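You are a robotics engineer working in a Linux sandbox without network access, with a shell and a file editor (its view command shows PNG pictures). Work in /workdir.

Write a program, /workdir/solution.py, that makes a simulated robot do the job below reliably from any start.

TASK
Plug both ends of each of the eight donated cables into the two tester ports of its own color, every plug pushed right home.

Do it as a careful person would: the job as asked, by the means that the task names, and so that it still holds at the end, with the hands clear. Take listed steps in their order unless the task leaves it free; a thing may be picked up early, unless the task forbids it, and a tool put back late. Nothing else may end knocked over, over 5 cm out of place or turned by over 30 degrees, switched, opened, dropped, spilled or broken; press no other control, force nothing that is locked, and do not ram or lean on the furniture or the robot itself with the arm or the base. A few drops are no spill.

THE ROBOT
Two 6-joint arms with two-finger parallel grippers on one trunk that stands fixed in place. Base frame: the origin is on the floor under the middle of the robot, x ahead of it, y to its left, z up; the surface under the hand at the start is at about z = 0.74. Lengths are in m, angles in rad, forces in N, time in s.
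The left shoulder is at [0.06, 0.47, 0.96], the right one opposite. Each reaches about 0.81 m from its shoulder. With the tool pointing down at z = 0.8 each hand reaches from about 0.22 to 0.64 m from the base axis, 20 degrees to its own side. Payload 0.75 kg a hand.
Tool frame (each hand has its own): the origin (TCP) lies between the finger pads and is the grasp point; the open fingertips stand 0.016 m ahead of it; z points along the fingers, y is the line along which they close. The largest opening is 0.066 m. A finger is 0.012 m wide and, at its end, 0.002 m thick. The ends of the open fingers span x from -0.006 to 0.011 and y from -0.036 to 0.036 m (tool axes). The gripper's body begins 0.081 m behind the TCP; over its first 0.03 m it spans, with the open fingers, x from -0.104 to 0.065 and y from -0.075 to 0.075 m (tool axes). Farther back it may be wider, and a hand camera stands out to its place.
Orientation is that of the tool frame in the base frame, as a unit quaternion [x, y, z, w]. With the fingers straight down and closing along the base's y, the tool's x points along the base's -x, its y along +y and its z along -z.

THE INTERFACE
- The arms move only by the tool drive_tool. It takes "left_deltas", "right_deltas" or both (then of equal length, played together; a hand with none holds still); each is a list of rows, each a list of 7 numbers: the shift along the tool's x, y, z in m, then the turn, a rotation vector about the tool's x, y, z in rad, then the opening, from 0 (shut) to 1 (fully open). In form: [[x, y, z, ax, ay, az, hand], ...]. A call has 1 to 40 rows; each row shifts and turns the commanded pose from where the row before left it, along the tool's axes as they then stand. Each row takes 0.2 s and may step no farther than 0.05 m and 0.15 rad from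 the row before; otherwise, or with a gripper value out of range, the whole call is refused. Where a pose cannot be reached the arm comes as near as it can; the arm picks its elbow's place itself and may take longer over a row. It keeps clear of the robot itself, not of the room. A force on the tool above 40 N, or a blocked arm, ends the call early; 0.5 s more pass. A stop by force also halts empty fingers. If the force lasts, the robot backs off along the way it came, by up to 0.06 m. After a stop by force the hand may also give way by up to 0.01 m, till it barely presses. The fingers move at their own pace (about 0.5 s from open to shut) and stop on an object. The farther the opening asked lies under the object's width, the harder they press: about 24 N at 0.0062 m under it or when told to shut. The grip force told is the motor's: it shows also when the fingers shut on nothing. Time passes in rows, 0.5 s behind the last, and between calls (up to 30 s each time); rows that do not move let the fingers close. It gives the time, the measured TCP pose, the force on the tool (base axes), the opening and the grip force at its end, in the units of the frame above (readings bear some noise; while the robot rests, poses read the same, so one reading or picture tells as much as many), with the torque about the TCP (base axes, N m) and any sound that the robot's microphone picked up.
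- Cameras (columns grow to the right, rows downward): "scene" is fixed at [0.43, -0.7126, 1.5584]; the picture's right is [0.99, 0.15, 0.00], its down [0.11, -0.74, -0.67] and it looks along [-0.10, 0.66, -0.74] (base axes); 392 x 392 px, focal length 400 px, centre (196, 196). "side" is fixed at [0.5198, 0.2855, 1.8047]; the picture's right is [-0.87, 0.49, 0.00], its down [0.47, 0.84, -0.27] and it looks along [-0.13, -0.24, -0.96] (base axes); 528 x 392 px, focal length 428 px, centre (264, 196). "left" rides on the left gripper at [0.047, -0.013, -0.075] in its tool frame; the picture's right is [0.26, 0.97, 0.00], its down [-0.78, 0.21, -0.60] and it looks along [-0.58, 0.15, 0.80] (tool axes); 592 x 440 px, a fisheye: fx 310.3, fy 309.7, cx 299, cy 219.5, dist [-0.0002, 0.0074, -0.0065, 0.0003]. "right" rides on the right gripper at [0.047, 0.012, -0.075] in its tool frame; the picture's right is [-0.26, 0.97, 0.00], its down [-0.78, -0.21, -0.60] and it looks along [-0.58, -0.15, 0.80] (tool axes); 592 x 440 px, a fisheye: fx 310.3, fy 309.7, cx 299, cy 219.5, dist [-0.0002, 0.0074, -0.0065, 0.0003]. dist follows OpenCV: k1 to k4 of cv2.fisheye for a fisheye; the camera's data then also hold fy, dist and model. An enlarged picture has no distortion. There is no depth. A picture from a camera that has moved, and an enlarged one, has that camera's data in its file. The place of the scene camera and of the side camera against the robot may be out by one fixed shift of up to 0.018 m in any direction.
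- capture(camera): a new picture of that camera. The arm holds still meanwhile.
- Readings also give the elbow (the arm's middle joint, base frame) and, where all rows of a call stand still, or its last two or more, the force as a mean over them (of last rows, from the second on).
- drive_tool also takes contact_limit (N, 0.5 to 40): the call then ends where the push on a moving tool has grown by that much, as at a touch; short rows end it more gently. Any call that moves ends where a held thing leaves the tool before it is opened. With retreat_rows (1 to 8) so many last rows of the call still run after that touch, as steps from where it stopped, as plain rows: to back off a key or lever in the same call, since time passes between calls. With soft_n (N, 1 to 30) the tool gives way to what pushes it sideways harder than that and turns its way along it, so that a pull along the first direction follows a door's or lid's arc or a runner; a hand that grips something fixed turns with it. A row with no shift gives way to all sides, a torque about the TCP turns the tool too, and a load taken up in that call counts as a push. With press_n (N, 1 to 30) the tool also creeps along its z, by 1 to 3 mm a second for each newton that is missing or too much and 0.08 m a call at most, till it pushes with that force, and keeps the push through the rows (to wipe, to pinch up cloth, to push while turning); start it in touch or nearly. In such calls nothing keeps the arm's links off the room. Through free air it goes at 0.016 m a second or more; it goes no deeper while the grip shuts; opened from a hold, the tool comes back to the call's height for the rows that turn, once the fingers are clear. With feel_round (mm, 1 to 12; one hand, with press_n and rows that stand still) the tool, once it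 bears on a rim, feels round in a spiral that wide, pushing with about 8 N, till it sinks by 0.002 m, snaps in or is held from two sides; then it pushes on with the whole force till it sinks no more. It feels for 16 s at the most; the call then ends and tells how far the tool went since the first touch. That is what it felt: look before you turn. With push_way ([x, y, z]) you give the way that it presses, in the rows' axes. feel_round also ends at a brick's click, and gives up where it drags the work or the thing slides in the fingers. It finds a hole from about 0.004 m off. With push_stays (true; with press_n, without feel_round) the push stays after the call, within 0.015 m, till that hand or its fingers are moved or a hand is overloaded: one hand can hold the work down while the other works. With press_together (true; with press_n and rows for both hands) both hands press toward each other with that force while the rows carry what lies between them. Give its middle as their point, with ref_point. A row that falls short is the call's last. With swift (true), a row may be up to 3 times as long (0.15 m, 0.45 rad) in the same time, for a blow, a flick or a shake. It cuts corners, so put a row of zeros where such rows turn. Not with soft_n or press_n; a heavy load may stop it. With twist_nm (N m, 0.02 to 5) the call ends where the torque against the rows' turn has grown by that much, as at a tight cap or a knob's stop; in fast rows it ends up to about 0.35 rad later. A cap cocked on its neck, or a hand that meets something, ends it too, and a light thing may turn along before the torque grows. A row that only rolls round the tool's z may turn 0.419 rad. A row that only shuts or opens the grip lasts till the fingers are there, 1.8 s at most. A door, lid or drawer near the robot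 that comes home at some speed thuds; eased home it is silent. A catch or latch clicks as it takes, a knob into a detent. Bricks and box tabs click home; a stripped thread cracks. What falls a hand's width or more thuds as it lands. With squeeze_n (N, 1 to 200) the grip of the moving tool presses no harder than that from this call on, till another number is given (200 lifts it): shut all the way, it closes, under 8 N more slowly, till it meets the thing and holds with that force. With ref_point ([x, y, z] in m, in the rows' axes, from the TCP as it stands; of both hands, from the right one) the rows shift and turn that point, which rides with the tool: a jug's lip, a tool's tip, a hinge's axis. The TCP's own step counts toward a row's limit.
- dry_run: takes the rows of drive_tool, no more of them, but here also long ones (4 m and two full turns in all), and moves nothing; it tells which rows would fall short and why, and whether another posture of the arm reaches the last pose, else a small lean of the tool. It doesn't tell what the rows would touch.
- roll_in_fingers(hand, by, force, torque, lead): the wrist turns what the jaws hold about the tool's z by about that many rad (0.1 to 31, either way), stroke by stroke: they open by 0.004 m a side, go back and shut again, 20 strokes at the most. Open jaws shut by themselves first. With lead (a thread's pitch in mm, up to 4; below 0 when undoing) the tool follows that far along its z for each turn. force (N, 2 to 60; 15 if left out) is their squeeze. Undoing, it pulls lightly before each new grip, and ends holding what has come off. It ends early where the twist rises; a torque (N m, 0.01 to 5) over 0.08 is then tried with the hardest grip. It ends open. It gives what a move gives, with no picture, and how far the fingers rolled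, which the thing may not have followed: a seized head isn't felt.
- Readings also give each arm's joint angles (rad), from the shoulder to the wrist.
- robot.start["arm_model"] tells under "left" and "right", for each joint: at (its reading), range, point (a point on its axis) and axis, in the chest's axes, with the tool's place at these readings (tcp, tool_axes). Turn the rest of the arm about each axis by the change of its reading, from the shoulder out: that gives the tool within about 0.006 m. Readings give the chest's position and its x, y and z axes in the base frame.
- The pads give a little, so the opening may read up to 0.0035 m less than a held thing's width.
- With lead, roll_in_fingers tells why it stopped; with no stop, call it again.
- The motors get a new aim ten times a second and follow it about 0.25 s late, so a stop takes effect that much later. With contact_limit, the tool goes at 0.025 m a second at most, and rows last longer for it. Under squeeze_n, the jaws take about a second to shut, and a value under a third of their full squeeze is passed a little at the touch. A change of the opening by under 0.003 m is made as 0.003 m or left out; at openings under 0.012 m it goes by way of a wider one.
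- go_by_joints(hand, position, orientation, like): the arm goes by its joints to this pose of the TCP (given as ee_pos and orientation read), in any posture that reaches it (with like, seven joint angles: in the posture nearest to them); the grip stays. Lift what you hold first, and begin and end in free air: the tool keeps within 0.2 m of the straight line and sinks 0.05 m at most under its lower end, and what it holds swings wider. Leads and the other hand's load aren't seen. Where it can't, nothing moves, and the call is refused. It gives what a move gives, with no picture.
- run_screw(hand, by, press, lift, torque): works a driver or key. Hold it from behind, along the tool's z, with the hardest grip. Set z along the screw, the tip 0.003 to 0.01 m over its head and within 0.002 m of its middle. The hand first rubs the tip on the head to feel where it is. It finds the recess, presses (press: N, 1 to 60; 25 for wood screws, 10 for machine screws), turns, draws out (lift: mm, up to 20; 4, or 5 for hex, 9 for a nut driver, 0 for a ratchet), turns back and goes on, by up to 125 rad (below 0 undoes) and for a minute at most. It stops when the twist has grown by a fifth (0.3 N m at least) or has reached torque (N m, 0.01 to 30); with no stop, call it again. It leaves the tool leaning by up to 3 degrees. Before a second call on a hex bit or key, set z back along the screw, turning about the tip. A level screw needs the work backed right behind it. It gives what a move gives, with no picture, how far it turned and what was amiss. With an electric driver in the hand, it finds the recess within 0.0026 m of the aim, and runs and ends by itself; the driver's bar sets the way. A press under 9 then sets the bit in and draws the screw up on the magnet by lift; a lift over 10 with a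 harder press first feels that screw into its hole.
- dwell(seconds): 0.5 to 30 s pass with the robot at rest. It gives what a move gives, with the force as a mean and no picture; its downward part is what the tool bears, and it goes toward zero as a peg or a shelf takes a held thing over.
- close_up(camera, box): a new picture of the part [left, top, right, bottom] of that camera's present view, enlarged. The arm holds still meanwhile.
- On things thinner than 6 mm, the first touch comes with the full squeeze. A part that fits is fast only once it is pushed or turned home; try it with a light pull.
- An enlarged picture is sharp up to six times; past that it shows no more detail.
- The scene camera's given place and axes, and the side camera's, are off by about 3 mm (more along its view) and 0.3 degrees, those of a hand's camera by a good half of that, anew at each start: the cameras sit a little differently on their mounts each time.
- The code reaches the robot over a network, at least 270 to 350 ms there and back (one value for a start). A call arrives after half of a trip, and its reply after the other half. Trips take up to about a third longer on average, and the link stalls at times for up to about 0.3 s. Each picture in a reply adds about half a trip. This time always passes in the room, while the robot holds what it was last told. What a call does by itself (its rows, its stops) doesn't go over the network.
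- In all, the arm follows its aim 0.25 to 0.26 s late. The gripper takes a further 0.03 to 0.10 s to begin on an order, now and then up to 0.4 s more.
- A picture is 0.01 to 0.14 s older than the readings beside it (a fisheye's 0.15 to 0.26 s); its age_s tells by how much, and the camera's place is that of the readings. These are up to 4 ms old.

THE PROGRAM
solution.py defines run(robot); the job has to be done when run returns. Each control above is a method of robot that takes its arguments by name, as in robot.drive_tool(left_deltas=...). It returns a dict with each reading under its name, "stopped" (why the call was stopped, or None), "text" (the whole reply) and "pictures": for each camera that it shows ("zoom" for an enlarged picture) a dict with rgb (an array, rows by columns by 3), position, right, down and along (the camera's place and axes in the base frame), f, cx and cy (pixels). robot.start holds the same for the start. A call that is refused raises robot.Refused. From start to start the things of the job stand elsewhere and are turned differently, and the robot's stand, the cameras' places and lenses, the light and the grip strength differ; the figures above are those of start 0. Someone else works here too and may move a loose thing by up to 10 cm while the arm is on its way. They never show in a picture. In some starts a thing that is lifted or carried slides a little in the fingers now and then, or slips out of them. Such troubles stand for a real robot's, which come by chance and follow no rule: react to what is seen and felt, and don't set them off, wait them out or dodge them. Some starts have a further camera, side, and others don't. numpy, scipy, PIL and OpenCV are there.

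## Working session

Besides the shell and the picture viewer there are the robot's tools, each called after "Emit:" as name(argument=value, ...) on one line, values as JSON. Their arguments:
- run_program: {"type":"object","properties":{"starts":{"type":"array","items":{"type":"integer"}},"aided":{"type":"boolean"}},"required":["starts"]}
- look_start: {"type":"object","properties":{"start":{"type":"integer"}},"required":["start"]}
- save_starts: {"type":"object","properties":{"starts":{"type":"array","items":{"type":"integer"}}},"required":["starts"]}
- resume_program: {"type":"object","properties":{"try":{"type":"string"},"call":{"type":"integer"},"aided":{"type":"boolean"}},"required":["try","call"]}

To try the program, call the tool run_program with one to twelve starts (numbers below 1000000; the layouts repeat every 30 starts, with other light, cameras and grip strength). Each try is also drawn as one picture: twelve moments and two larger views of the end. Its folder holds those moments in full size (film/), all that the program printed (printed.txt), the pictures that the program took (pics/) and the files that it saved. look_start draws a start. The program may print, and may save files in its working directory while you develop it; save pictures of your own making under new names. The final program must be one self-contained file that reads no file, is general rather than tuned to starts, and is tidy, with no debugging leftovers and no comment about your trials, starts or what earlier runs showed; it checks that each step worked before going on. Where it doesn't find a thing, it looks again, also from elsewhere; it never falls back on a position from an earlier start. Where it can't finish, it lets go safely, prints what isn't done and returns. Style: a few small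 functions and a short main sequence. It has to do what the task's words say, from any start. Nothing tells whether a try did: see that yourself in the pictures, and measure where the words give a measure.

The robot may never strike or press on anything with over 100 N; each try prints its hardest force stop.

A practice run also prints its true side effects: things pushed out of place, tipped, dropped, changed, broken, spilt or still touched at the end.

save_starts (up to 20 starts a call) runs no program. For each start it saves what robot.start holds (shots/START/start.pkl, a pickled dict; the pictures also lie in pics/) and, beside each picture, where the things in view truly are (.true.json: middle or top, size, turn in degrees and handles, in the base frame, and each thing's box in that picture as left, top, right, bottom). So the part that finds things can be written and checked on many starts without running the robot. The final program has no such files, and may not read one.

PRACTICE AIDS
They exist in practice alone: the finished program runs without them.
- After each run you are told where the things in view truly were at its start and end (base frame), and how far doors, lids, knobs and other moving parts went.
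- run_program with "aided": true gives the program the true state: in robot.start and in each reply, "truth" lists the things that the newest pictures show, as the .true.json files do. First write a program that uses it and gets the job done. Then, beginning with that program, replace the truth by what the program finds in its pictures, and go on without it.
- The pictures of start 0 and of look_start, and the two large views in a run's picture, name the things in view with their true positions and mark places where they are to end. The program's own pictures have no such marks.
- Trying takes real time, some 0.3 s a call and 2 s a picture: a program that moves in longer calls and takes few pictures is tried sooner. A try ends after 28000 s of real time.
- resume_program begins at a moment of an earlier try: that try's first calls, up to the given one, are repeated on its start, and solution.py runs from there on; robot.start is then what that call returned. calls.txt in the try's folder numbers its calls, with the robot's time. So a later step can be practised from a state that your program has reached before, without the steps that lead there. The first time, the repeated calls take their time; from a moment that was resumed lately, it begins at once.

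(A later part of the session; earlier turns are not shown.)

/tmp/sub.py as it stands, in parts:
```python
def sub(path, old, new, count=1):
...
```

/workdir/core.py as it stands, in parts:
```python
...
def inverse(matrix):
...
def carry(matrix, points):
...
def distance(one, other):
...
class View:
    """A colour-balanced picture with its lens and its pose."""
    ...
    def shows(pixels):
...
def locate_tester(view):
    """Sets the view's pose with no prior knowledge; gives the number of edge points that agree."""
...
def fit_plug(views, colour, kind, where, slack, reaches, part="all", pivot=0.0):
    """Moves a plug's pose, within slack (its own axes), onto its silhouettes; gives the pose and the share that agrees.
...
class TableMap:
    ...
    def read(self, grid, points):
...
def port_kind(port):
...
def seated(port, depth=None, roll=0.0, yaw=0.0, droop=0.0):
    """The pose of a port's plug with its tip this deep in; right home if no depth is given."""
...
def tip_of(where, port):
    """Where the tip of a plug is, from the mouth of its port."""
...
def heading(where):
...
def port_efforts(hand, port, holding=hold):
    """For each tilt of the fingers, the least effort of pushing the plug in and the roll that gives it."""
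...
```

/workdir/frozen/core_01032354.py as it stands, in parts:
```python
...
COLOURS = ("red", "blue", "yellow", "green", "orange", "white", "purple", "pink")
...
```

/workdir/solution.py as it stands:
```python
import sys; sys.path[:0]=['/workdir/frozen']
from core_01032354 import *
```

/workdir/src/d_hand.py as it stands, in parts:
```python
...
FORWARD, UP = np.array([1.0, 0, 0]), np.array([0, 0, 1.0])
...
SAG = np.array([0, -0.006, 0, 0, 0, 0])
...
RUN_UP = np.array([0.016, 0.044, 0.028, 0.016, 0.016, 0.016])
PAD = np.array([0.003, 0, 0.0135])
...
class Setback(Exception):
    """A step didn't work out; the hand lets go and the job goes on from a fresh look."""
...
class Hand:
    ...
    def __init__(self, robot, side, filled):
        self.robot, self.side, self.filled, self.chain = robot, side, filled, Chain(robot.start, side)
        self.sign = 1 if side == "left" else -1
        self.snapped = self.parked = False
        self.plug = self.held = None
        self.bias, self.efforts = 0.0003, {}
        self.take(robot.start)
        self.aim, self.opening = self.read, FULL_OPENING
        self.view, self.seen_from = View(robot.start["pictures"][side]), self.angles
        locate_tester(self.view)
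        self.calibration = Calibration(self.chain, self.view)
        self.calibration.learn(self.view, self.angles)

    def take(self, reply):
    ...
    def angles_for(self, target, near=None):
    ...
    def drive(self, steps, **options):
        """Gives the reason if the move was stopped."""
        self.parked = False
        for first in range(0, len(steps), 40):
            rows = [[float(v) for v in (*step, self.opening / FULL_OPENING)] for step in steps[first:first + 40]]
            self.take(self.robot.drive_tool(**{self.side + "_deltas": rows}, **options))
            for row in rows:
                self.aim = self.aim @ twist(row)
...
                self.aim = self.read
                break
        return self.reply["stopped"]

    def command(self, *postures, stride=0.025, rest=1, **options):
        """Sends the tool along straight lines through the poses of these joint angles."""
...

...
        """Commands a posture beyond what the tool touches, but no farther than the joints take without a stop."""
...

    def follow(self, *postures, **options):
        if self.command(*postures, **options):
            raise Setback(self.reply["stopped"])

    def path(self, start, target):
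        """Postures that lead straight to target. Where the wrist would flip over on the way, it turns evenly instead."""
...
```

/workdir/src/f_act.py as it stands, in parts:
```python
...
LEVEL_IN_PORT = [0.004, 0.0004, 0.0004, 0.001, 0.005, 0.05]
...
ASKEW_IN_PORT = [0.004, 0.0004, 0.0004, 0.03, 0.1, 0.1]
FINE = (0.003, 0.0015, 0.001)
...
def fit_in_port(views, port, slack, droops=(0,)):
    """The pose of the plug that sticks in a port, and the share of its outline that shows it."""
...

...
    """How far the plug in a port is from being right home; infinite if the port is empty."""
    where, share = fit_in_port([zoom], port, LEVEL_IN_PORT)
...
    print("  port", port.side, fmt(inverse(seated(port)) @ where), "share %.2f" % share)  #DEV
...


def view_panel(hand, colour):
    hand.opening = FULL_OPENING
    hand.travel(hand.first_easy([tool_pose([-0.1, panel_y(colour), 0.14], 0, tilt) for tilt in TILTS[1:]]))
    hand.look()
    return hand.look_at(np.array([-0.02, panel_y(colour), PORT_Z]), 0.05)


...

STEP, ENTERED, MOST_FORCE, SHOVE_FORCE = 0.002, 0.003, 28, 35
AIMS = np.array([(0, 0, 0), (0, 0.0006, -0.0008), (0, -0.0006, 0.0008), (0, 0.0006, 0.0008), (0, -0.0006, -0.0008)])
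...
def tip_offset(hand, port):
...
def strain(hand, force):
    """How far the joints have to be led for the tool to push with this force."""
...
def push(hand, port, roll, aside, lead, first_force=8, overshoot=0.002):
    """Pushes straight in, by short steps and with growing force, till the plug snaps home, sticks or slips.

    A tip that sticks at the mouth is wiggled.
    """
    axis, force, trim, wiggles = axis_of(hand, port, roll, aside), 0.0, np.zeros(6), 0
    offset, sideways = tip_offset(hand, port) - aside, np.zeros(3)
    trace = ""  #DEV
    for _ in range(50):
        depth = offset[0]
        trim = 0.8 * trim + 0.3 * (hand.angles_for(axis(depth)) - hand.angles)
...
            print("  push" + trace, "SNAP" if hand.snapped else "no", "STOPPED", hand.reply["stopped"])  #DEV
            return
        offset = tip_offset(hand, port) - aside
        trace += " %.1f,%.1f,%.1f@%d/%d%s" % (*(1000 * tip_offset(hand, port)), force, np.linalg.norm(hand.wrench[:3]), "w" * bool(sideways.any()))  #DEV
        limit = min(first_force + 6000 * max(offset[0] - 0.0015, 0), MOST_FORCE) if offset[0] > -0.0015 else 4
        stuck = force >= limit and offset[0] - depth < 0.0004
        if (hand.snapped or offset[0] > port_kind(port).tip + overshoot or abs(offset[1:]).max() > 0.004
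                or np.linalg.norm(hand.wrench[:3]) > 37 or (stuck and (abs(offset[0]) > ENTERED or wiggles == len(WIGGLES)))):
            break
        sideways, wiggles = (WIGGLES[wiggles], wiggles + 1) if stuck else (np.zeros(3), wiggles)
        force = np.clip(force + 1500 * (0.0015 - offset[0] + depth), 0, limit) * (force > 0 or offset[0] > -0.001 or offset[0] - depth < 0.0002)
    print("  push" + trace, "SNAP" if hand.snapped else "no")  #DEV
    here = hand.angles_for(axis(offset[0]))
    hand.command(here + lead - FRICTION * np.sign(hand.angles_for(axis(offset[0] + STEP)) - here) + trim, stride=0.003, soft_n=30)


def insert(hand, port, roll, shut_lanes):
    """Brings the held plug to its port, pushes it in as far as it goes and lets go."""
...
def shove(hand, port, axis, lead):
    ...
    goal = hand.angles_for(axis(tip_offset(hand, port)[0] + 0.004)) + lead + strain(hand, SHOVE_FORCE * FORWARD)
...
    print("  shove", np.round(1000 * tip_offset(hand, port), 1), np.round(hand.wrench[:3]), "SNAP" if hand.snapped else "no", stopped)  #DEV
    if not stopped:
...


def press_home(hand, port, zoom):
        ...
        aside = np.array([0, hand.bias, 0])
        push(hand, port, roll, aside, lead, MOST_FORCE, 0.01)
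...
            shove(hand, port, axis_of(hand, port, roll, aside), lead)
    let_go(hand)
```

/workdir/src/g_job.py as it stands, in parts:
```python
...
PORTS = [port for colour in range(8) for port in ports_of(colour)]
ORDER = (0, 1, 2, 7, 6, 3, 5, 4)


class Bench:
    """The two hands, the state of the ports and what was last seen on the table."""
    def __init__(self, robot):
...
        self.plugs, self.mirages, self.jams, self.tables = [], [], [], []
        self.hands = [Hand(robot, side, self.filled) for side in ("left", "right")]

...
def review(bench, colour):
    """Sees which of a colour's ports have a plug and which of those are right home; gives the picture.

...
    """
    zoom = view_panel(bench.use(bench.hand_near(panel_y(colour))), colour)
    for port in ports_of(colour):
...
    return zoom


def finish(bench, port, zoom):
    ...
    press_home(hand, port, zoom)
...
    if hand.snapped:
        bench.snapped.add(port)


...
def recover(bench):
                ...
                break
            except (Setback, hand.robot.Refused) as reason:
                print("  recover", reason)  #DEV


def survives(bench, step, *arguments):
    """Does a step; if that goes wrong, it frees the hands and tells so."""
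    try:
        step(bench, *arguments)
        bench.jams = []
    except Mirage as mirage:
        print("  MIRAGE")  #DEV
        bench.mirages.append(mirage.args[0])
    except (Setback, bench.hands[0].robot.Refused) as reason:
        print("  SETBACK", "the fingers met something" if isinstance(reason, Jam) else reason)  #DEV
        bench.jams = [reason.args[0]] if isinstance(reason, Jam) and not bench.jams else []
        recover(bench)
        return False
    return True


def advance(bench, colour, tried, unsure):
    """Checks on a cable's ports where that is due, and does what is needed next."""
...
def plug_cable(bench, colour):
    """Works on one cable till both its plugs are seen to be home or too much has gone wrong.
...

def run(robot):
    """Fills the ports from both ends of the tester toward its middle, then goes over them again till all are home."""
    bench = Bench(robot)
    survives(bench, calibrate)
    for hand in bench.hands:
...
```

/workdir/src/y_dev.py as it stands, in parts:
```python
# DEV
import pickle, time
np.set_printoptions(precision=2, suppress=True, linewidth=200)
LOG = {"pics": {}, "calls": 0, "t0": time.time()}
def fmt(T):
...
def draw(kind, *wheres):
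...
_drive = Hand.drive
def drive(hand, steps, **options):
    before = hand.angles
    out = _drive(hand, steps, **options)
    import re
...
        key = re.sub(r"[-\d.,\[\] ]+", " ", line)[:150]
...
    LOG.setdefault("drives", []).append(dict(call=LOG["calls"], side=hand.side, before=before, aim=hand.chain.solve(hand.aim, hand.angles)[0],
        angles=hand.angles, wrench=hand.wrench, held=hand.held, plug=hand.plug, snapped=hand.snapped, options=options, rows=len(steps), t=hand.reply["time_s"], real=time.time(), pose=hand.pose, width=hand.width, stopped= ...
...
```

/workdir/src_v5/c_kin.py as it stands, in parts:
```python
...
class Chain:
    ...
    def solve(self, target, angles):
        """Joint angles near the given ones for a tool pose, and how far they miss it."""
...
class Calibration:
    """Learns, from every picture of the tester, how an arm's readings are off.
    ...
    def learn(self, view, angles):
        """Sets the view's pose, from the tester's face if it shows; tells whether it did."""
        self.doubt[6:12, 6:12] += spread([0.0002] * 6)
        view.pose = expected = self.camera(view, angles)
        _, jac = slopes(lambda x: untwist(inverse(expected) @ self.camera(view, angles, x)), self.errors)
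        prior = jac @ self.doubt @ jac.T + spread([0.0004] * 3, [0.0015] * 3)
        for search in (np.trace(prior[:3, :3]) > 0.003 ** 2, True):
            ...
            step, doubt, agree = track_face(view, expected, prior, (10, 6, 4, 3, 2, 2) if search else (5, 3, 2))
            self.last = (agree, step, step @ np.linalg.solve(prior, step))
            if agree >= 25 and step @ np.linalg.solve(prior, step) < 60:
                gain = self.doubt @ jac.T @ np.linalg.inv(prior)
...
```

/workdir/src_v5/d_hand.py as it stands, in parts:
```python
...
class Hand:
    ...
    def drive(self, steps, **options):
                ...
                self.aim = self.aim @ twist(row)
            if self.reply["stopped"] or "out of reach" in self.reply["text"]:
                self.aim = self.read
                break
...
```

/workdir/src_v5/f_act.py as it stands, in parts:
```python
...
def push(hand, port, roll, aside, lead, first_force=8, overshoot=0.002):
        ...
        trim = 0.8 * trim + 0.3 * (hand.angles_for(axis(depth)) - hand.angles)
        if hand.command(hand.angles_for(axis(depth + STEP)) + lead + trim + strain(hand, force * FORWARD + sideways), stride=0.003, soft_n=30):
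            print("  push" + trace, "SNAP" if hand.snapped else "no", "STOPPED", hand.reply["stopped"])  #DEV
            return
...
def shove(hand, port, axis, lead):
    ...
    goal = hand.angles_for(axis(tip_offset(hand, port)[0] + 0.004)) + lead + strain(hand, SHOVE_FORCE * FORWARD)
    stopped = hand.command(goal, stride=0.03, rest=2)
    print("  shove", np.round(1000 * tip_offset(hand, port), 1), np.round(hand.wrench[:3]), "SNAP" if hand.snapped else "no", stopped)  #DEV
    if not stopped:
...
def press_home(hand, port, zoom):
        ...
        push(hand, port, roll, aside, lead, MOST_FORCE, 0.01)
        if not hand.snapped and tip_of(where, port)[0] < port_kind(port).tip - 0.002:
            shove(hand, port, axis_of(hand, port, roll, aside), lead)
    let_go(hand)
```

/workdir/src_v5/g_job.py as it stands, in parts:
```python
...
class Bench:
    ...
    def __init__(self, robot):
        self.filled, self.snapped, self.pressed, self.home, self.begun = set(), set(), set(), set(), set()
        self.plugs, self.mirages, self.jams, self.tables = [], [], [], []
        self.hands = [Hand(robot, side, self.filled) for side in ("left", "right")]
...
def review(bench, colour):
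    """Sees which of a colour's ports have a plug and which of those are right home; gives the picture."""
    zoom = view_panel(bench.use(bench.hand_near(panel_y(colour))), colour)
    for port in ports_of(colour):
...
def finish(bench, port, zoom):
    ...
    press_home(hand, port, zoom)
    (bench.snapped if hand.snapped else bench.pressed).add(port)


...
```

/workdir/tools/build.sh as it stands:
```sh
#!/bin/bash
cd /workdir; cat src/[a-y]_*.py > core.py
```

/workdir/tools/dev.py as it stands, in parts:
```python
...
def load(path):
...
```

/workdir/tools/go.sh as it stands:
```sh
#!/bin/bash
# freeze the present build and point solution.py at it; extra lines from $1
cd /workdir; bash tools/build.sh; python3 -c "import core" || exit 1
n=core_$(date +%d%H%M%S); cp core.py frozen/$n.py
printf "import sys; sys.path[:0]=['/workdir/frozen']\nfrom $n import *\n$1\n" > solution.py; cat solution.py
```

```bash
cd /workdir && python3 - <<'E'
import sys; sys.path.insert(0,'/tmp')
from sub import sub
# aim resync
sub('src/d_hand.py',"""            if self.reply["stopped"] or "out of reach" in self.reply["text"]:
""","""            if self.reply["stopped"] or any(words in self.reply["text"] for words in ("out of reach", "now the measured one")):
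""")
sub('src/d_hand.py',"""    def follow(self, *postures, **options):
""","""    def bear(self, goal, **options):
        \"\"\"Commands a posture beyond what the tool touches, but no farther than the joints take without a stop.\"\"\"
        before, force = self.read, np.linalg.norm(self.wrench[:3])
        stopped = self.command(self.angles + np.clip(goal - self.angles, -MOST_LAG, MOST_LAG), **options)
        if not stopped and force > 24 and np.linalg.norm(self.wrench[:3]) < 6 and distance(before, self.read) < 0.003:
            self.aim, stopped = self.read, "the robot has eased off by itself"
        return stopped

    def follow(self, *postures, **options):
""")
sub('src/d_hand.py',"""RUN_UP = ""","""MOST_LAG = 0.125
RUN_UP = """)
sub('src/f_act.py',"""        if hand.command(hand.angles_for(axis(depth + STEP)) + lead + trim + strain(hand, force * FORWARD + sideways), stride=0.003, soft_n=30):
""","""        goal = hand.angles_for(axis(depth + STEP)) + lead + trim + strain(hand, force * FORWARD + sideways)
        if hand.bear(goal, stride=0.003, soft_n=30):
""")
sub('src/f_act.py',"""    stopped = hand.command(goal, stride=0.03, rest=2)
""","""    stopped = hand.bear(goal, stride=0.03, rest=2)
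""")
sub('src/f_act.py',"""        if not hand.snapped and tip_of(where, port)[0] < port_kind(port).tip - 0.002:
""","""        if not hand.snapped and abs(tip_offset(hand, port)[1:]).max() < 0.004:
""")
sub('src/f_act.py',"""def view_panel(hand, colour):
""","""def shortfall(zoom, port):
    \"\"\"How far the plug in a port is from being right home; infinite if the port is empty.\"\"\"
    where, share = fit_in_port([zoom], port, LEVEL_IN_PORT)
    where = fit_plug([zoom], port.colour, port_kind(port), where, SETTLED_IN_PORT, FINE[1:], "ends", HALF_BODY)[0]
    print("  port", port.side, fmt(inverse(seated(port)) @ where), "share %.2f" % share)  #DEV
    return -carry(where, HALF_BODY * FORWARD)[0] if share > 0.14 else np.inf


def view_panel(hand, colour):
""")
sub('src/f_act.py',"""ASKEW_IN_PORT = ""","""SETTLED_IN_PORT = [0.003, 0.0002, 0.0002, 0.001, 0.03, 0.05]
ASKEW_IN_PORT = """)
sub('src/g_job.py',"""        where, share = fit_in_port([zoom], port, LEVEL_IN_PORT)
        print("  port", port.side, fmt(inverse(seated(port)) @ where), "share %.2f" % share)  #DEV
        short = port_kind(port).tip - tip_of(where, port)[0] if share > 0.14 else np.inf
        for record in (bench.filled, bench.home) + (bench.snapped, bench.pressed) * bool(short > 0.0025):
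            record.discard(port)
        if short < np.inf:
            bench.filled.add(port)
        if port in bench.snapped or (port in bench.pressed and short < 0.0015 and abs(heading(where)) < 0.06):
            bench.home.add(port)
    return zoom
""","""        short = shortfall(zoom, port)
        if short > 0.0025:
            bench.snapped.discard(port)
            bench.presses[port] = 0
        allowed = 0.0015 * (port in bench.snapped) + 0.0003 * min(bench.presses[port], 3)
        for record, holds in ((bench.filled, short < np.inf), (bench.home, allowed and short < allowed)):
            (record.add if holds else record.discard)(port)
    return zoom
""")
sub('src/g_job.py','''    """Sees which of a colour's ports have a plug and which of those are right home; gives the picture."""
''','''    """Sees which of a colour's ports have a plug and which of those are right home; gives the picture.

    The picture alone is good to about a millimetre, so a plug must also have snapped in or been pressed hard.
    """
''')
sub('src/g_job.py',"""    (bench.snapped if hand.snapped else bench.pressed).add(port)
""","""    bench.presses[port] += 1
    if hand.snapped:
        bench.snapped.add(port)
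""")
sub('src/g_job.py',"""        self.filled, self.snapped, self.pressed, self.home, self.begun = set(), set(), set(), set(), set()
""","""        self.filled, self.snapped, self.home, self.begun, self.presses = set(), set(), set(), set(), Counter()
""")
sub('src/y_dev.py',"""    bench.jams = []
""","""    bench.jams = []
    bench.presses = getattr(bench, "presses", Counter())
""")
sub('src/y_dev.py',"""    out = _drive(hand, steps, **options)
""","""    out = _drive(hand, steps, **options)
    import re
    for line in hand.reply["text"].splitlines():
        key = re.sub(r"[-\\d.,\\[\\] ]+", " ", line)[:150]
        LOG.setdefault("texts", {}).setdefault(key, []).append(LOG["calls"])
""")
E
sed -n '/^def push/,/^def insert/p' src/f_act.py
```

```text
def push(hand, port, roll, aside, lead, first_force=8, overshoot=0.002):
    """Pushes straight in, by short steps and with growing force, till the plug snaps home, sticks or slips.

    A tip that sticks at the mouth is wiggled.
    """
    axis, force, trim, wiggles = axis_of(hand, port, roll, aside), 0.0, np.zeros(6), 0
    offset, sideways = tip_offset(hand, port) - aside, np.zeros(3)
    trace = ""  #DEV
    for _ in range(50):
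        depth = offset[0]
        trim = 0.8 * trim + 0.3 * (hand.angles_for(axis(depth)) - hand.angles)
        goal = hand.angles_for(axis(depth + STEP)) + lead + trim + strain(hand, force * FORWARD + sideways)
        if hand.bear(goal, stride=0.003, soft_n=30):
            print("  push" + trace, "SNAP" if hand.snapped else "no", "STOPPED", hand.reply["stopped"])  #DEV
            return
        offset = tip_offset(hand, port) - aside
        trace += " %.1f,%.1f,%.1f@%d/%d%s" % (*(1000 * tip_offset(hand, port)), force, np.linalg.norm(hand.wrench[:3]), "w" * bool(sideways.any()))  #DEV
        limit = min(first_force + 6000 * max(offset[0] - 0.0015, 0), MOST_FORCE) if offset[0] > -0.0015 else 4
        stuck = force >= limit and offset[0] - depth < 0.0004
        if (hand.snapped or offset[0] > port_kind(port).tip + overshoot or abs(offset[1:]).max() > 0.004
                or np.linalg.norm(hand.wrench[:3]) > 37 or (stuck and (abs(offset[0]) > ENTERED or wiggles == len(WIGGLES)))):
            break
        sideways, wiggles = (WIGGLES[wiggles], wiggles + 1) if stuck else (np.zeros(3), wiggles)
        force = np.clip(force + 1500 * (0.0015 - offset[0] + depth), 0, limit) * (force > 0 or offset[0] > -0.001 or offset[0] - depth < 0.0002)
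    print("  push" + trace, "SNAP" if hand.snapped else "no")  #DEV
    here = hand.angles_for(axis(offset[0]))
    hand.command(here + lead - FRICTION * np.sign(hand.angles_for(axis(offset[0] + STEP)) - here) + trim, stride=0.003, soft_n=30)


def insert(hand, port, roll, shut_lanes):
```

```bash
cd /workdir && bash tools/build.sh && cat > /tmp/t16.py <<'E'
import sys; sys.path[:0]=['/workdir','/workdir/tools']
from dev import *
from core import *
out=[]
for f in sorted(glob.glob('/workdir/shots/*/start.pkl'))[:30]:
    s=pickle.load(open(f,'rb'))
    out.append([int(locate_tester(View(s['pictures'][k]))) for k in ('left','right')])
print(out); print(np.min(out))
v=View(s['pictures']['left']); v.rgb=v.rgb[::-1].copy(); print('flipped',locate_tester(v))
v=View(s['pictures']['left']); v.rgb=v.rgb[:,::-1].copy(); print('mirrored',locate_tester(v))
v=View(s['pictures']['left']); v.rgb=v.rgb*0+0.4; print('blank',locate_tester(v))
E
python3 /tmp/t16.py
```

```text
[[388, 275], [450, 210], [390, 313], [383, 320], [356, 197], [358, 187], [313, 328], [339, 324], [345, 328], [316, 287], [353, 282], [405, 362], [375, 262], [456, 270], [381, 277], [307, 302], [378, 188], [404, 297], [335, 229], [447, 262], [395, 255], [362, 162], [375, 280], [395, 203], [380, 363], [376, 226], [329, 293], [363, 320], [333, 259], [484, 274]]
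162
flipped 15
mirrored 25
blank 0
```

```bash
cd /workdir && python3 - <<'E'
import sys; sys.path.insert(0,'/tmp')
from sub import sub
sub('src/d_hand.py',"""        self.view, self.seen_from = View(robot.start["pictures"][side]), self.angles
        locate_tester(self.view)
        self.calibration = Calibration(self.chain, self.view)
        self.calibration.learn(self.view, self.angles)
""","""        self.view, self.seen_from = self.find_tester(), self.angles
        self.calibration = Calibration(self.chain, self.view)
        self.calibration.learn(self.view, self.angles)

    def find_tester(self):
        \"\"\"A view of the tester with its pose set; the camera is swung about till the tester shows.\"\"\"
        reply = self.robot.start
        for lean, spin in ((-0.3, 0), (0, 0.4), (0, -0.8), (0.5, 0), (0, 0.8), (-0.2, -0.4)):
            view = View(reply["pictures"][self.side])
            if locate_tester(view) > 60:
                return view
            self.drive([np.array([0, 0, 0, 0, lean, spin]) / 8] * 8)
            reply = self.robot.capture(camera=self.side)
        raise Setback("the tester can't be found")
""")
sub('src/c_kin.py',"""            self.last = (agree, step, step @ np.linalg.solve(prior, step))
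""","")
sub('src/c_kin.py',"""        \"\"\"Sets the view's pose, from the tester's face if it shows; tells whether it did.\"\"\"
""","""        \"\"\"Sets the view's pose, from the tester's face if that shows and else from the readings.\"\"\"
""")
sub('src/c_kin.py',"""                return True
        view.pose = expected
        return False
""","""                return
        view.pose = expected
""")
sub('src/f_act.py',"""        limit = min(first_force + 6000 * max(offset[0] - 0.0015, 0), MOST_FORCE) if offset[0] > -0.0015 else 4
""","""        limit = max(first_force, min(6000 * offset[0] - 1, MOST_FORCE)) if offset[0] > -0.0015 else 4
""")
sub('src/f_act.py',"push(hand, port, roll, aside, lead, MOST_FORCE, 0.01)","push(hand, port, roll, aside, lead, PRESS_FORCE, 0.01)")
sub('src/f_act.py',"STEP, ENTERED, MOST_FORCE, SHOVE_FORCE = 0.002, 0.003, 28, 35","STEP, ENTERED, MOST_FORCE, PRESS_FORCE, SHOVE_FORCE = 0.002, 0.003, 28, 33, 35")
sub('src/g_job.py',"""            except (Setback, hand.robot.Refused) as reason:
                print("  recover", reason)  #DEV
""","""            except (*FAULTS, hand.robot.Refused):
                print("  recover", sys.exc_info()[1])  #DEV
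                continue
""")
sub('src/g_job.py',"""    except (Setback, bench.hands[0].robot.Refused) as reason:
        print("  SETBACK", "the fingers met something" if isinstance(reason, Jam) else reason)  #DEV
""","""    except (*FAULTS, bench.hands[0].robot.Refused) as reason:
        print("  SETBACK", "the fingers met something" if isinstance(reason, Jam) else reason, "" if isinstance(reason, Setback) else traceback.format_exc())  #DEV
""")
sub('src/g_job.py',"""ORDER = (0, 1, 2, 7, 6, 3, 5, 4)
""","""ORDER, ROUNDS = (0, 1, 2, 7, 6, 3, 5, 4), 3
FAULTS = (Setback, np.linalg.LinAlgError, ValueError, cv2.error)
""")
s=open('src/g_job.py').read()
a=s.index('def run(robot):')
s=s[:a]+'''def plug_all(bench):
    """Fills the ports from both ends of the tester toward its middle, then goes over them again till all are home."""
    for hand in bench.hands:
        hand.efforts = {port: port_efforts(hand, port) for port in PORTS}
    for _ in range(ROUNDS):
        bench.begun = set()
        if all([plug_cable(bench, colour) for colour in ORDER if colour not in bench.begun]):
            return


def run(robot):
    try:
        bench = Bench(robot)
    except (*FAULTS, robot.Refused) as reason:
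        return print(f"Not done: no plug is in, as {reason}.")
    survives(bench, calibrate)
    plug_all(bench)
    survives(bench, Bench.use, None)
    for port in PORTS:
        if port not in bench.home:
            print(f"Not done: the {COLOURS[port.colour]} plug in the {'left' if port.side > 0 else 'right'} port isn't home.")
'''
open('src/g_job.py','w').write(s)
sub('src/y_dev.py',"import pickle, time","import pickle, time, sys, traceback")
sub('src/y_dev.py',"""def run(robot):
    try:
""","""def run(robot):
    globals().update(ORDER=LOG.get("order", ORDER), ROUNDS=LOG.get("rounds", ROUNDS))
    try:
""")
E
grep -rn "\.learn(\|\.last\b" src tools | grep -v "^src_" ; cat > tools/final.sh <<'E'
#!/bin/bash
# builds the self-contained program as final.py; with "go" also installs it as solution.py
cd /workdir; cat src/[a-x]_*.py | grep -v '#DEV$' > final.py
python3 -c "import final" || exit 1
grep -n 'LOG\|DEV\|fmt(\|draw(' final.py; awk 'length>140{print FILENAME": "FNR" long"}' final.py; wc -l final.py
[ "$1" = go ] && cp final.py solution.py && cp final.py frozen/final_$(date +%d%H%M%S).py
exit 0
E
bash tools/final.sh; python3 -m pyflakes final.py 2>&1 | head
```

```text
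src/d_hand.py:85:        self.calibration.learn(self.view, self.angles)
src/d_hand.py:235:        self.calibration.learn(self.view, self.angles)
tools/t_cal.py:9:        ch=Chain(start,side); v=View(load(files[0])); locate_tester(v); c=Calibration(ch,v); c.learn(v,ch.home)
tools/t_cal.py:12:            v=View(load(f)); before=c.camera(v,l['q']); ok=c.learn(v,l['q']); after=c.camera(v,l['q'])
tools/t_cal.py:15:            out.append(np.r_[ok,c.last[0],c.last[2],e,mm(inverse(before)@v.pose)])
tools/exp.py:43:    print(' inhand',tag,v.locked,h.calibration.last[0],'share %.2f'%sh,'shift',mm(inverse(w)@w2)); return inverse(h.pose)@w2
final.py: 915 long
final.py: 1160 long
1549 final.py
python3.13: No module named pyflakes
```

```bash
cd /workdir && bash tools/go.sh
```

```text
import sys; sys.path[:0]=['/workdir/frozen']
from core_01070252 import *
```

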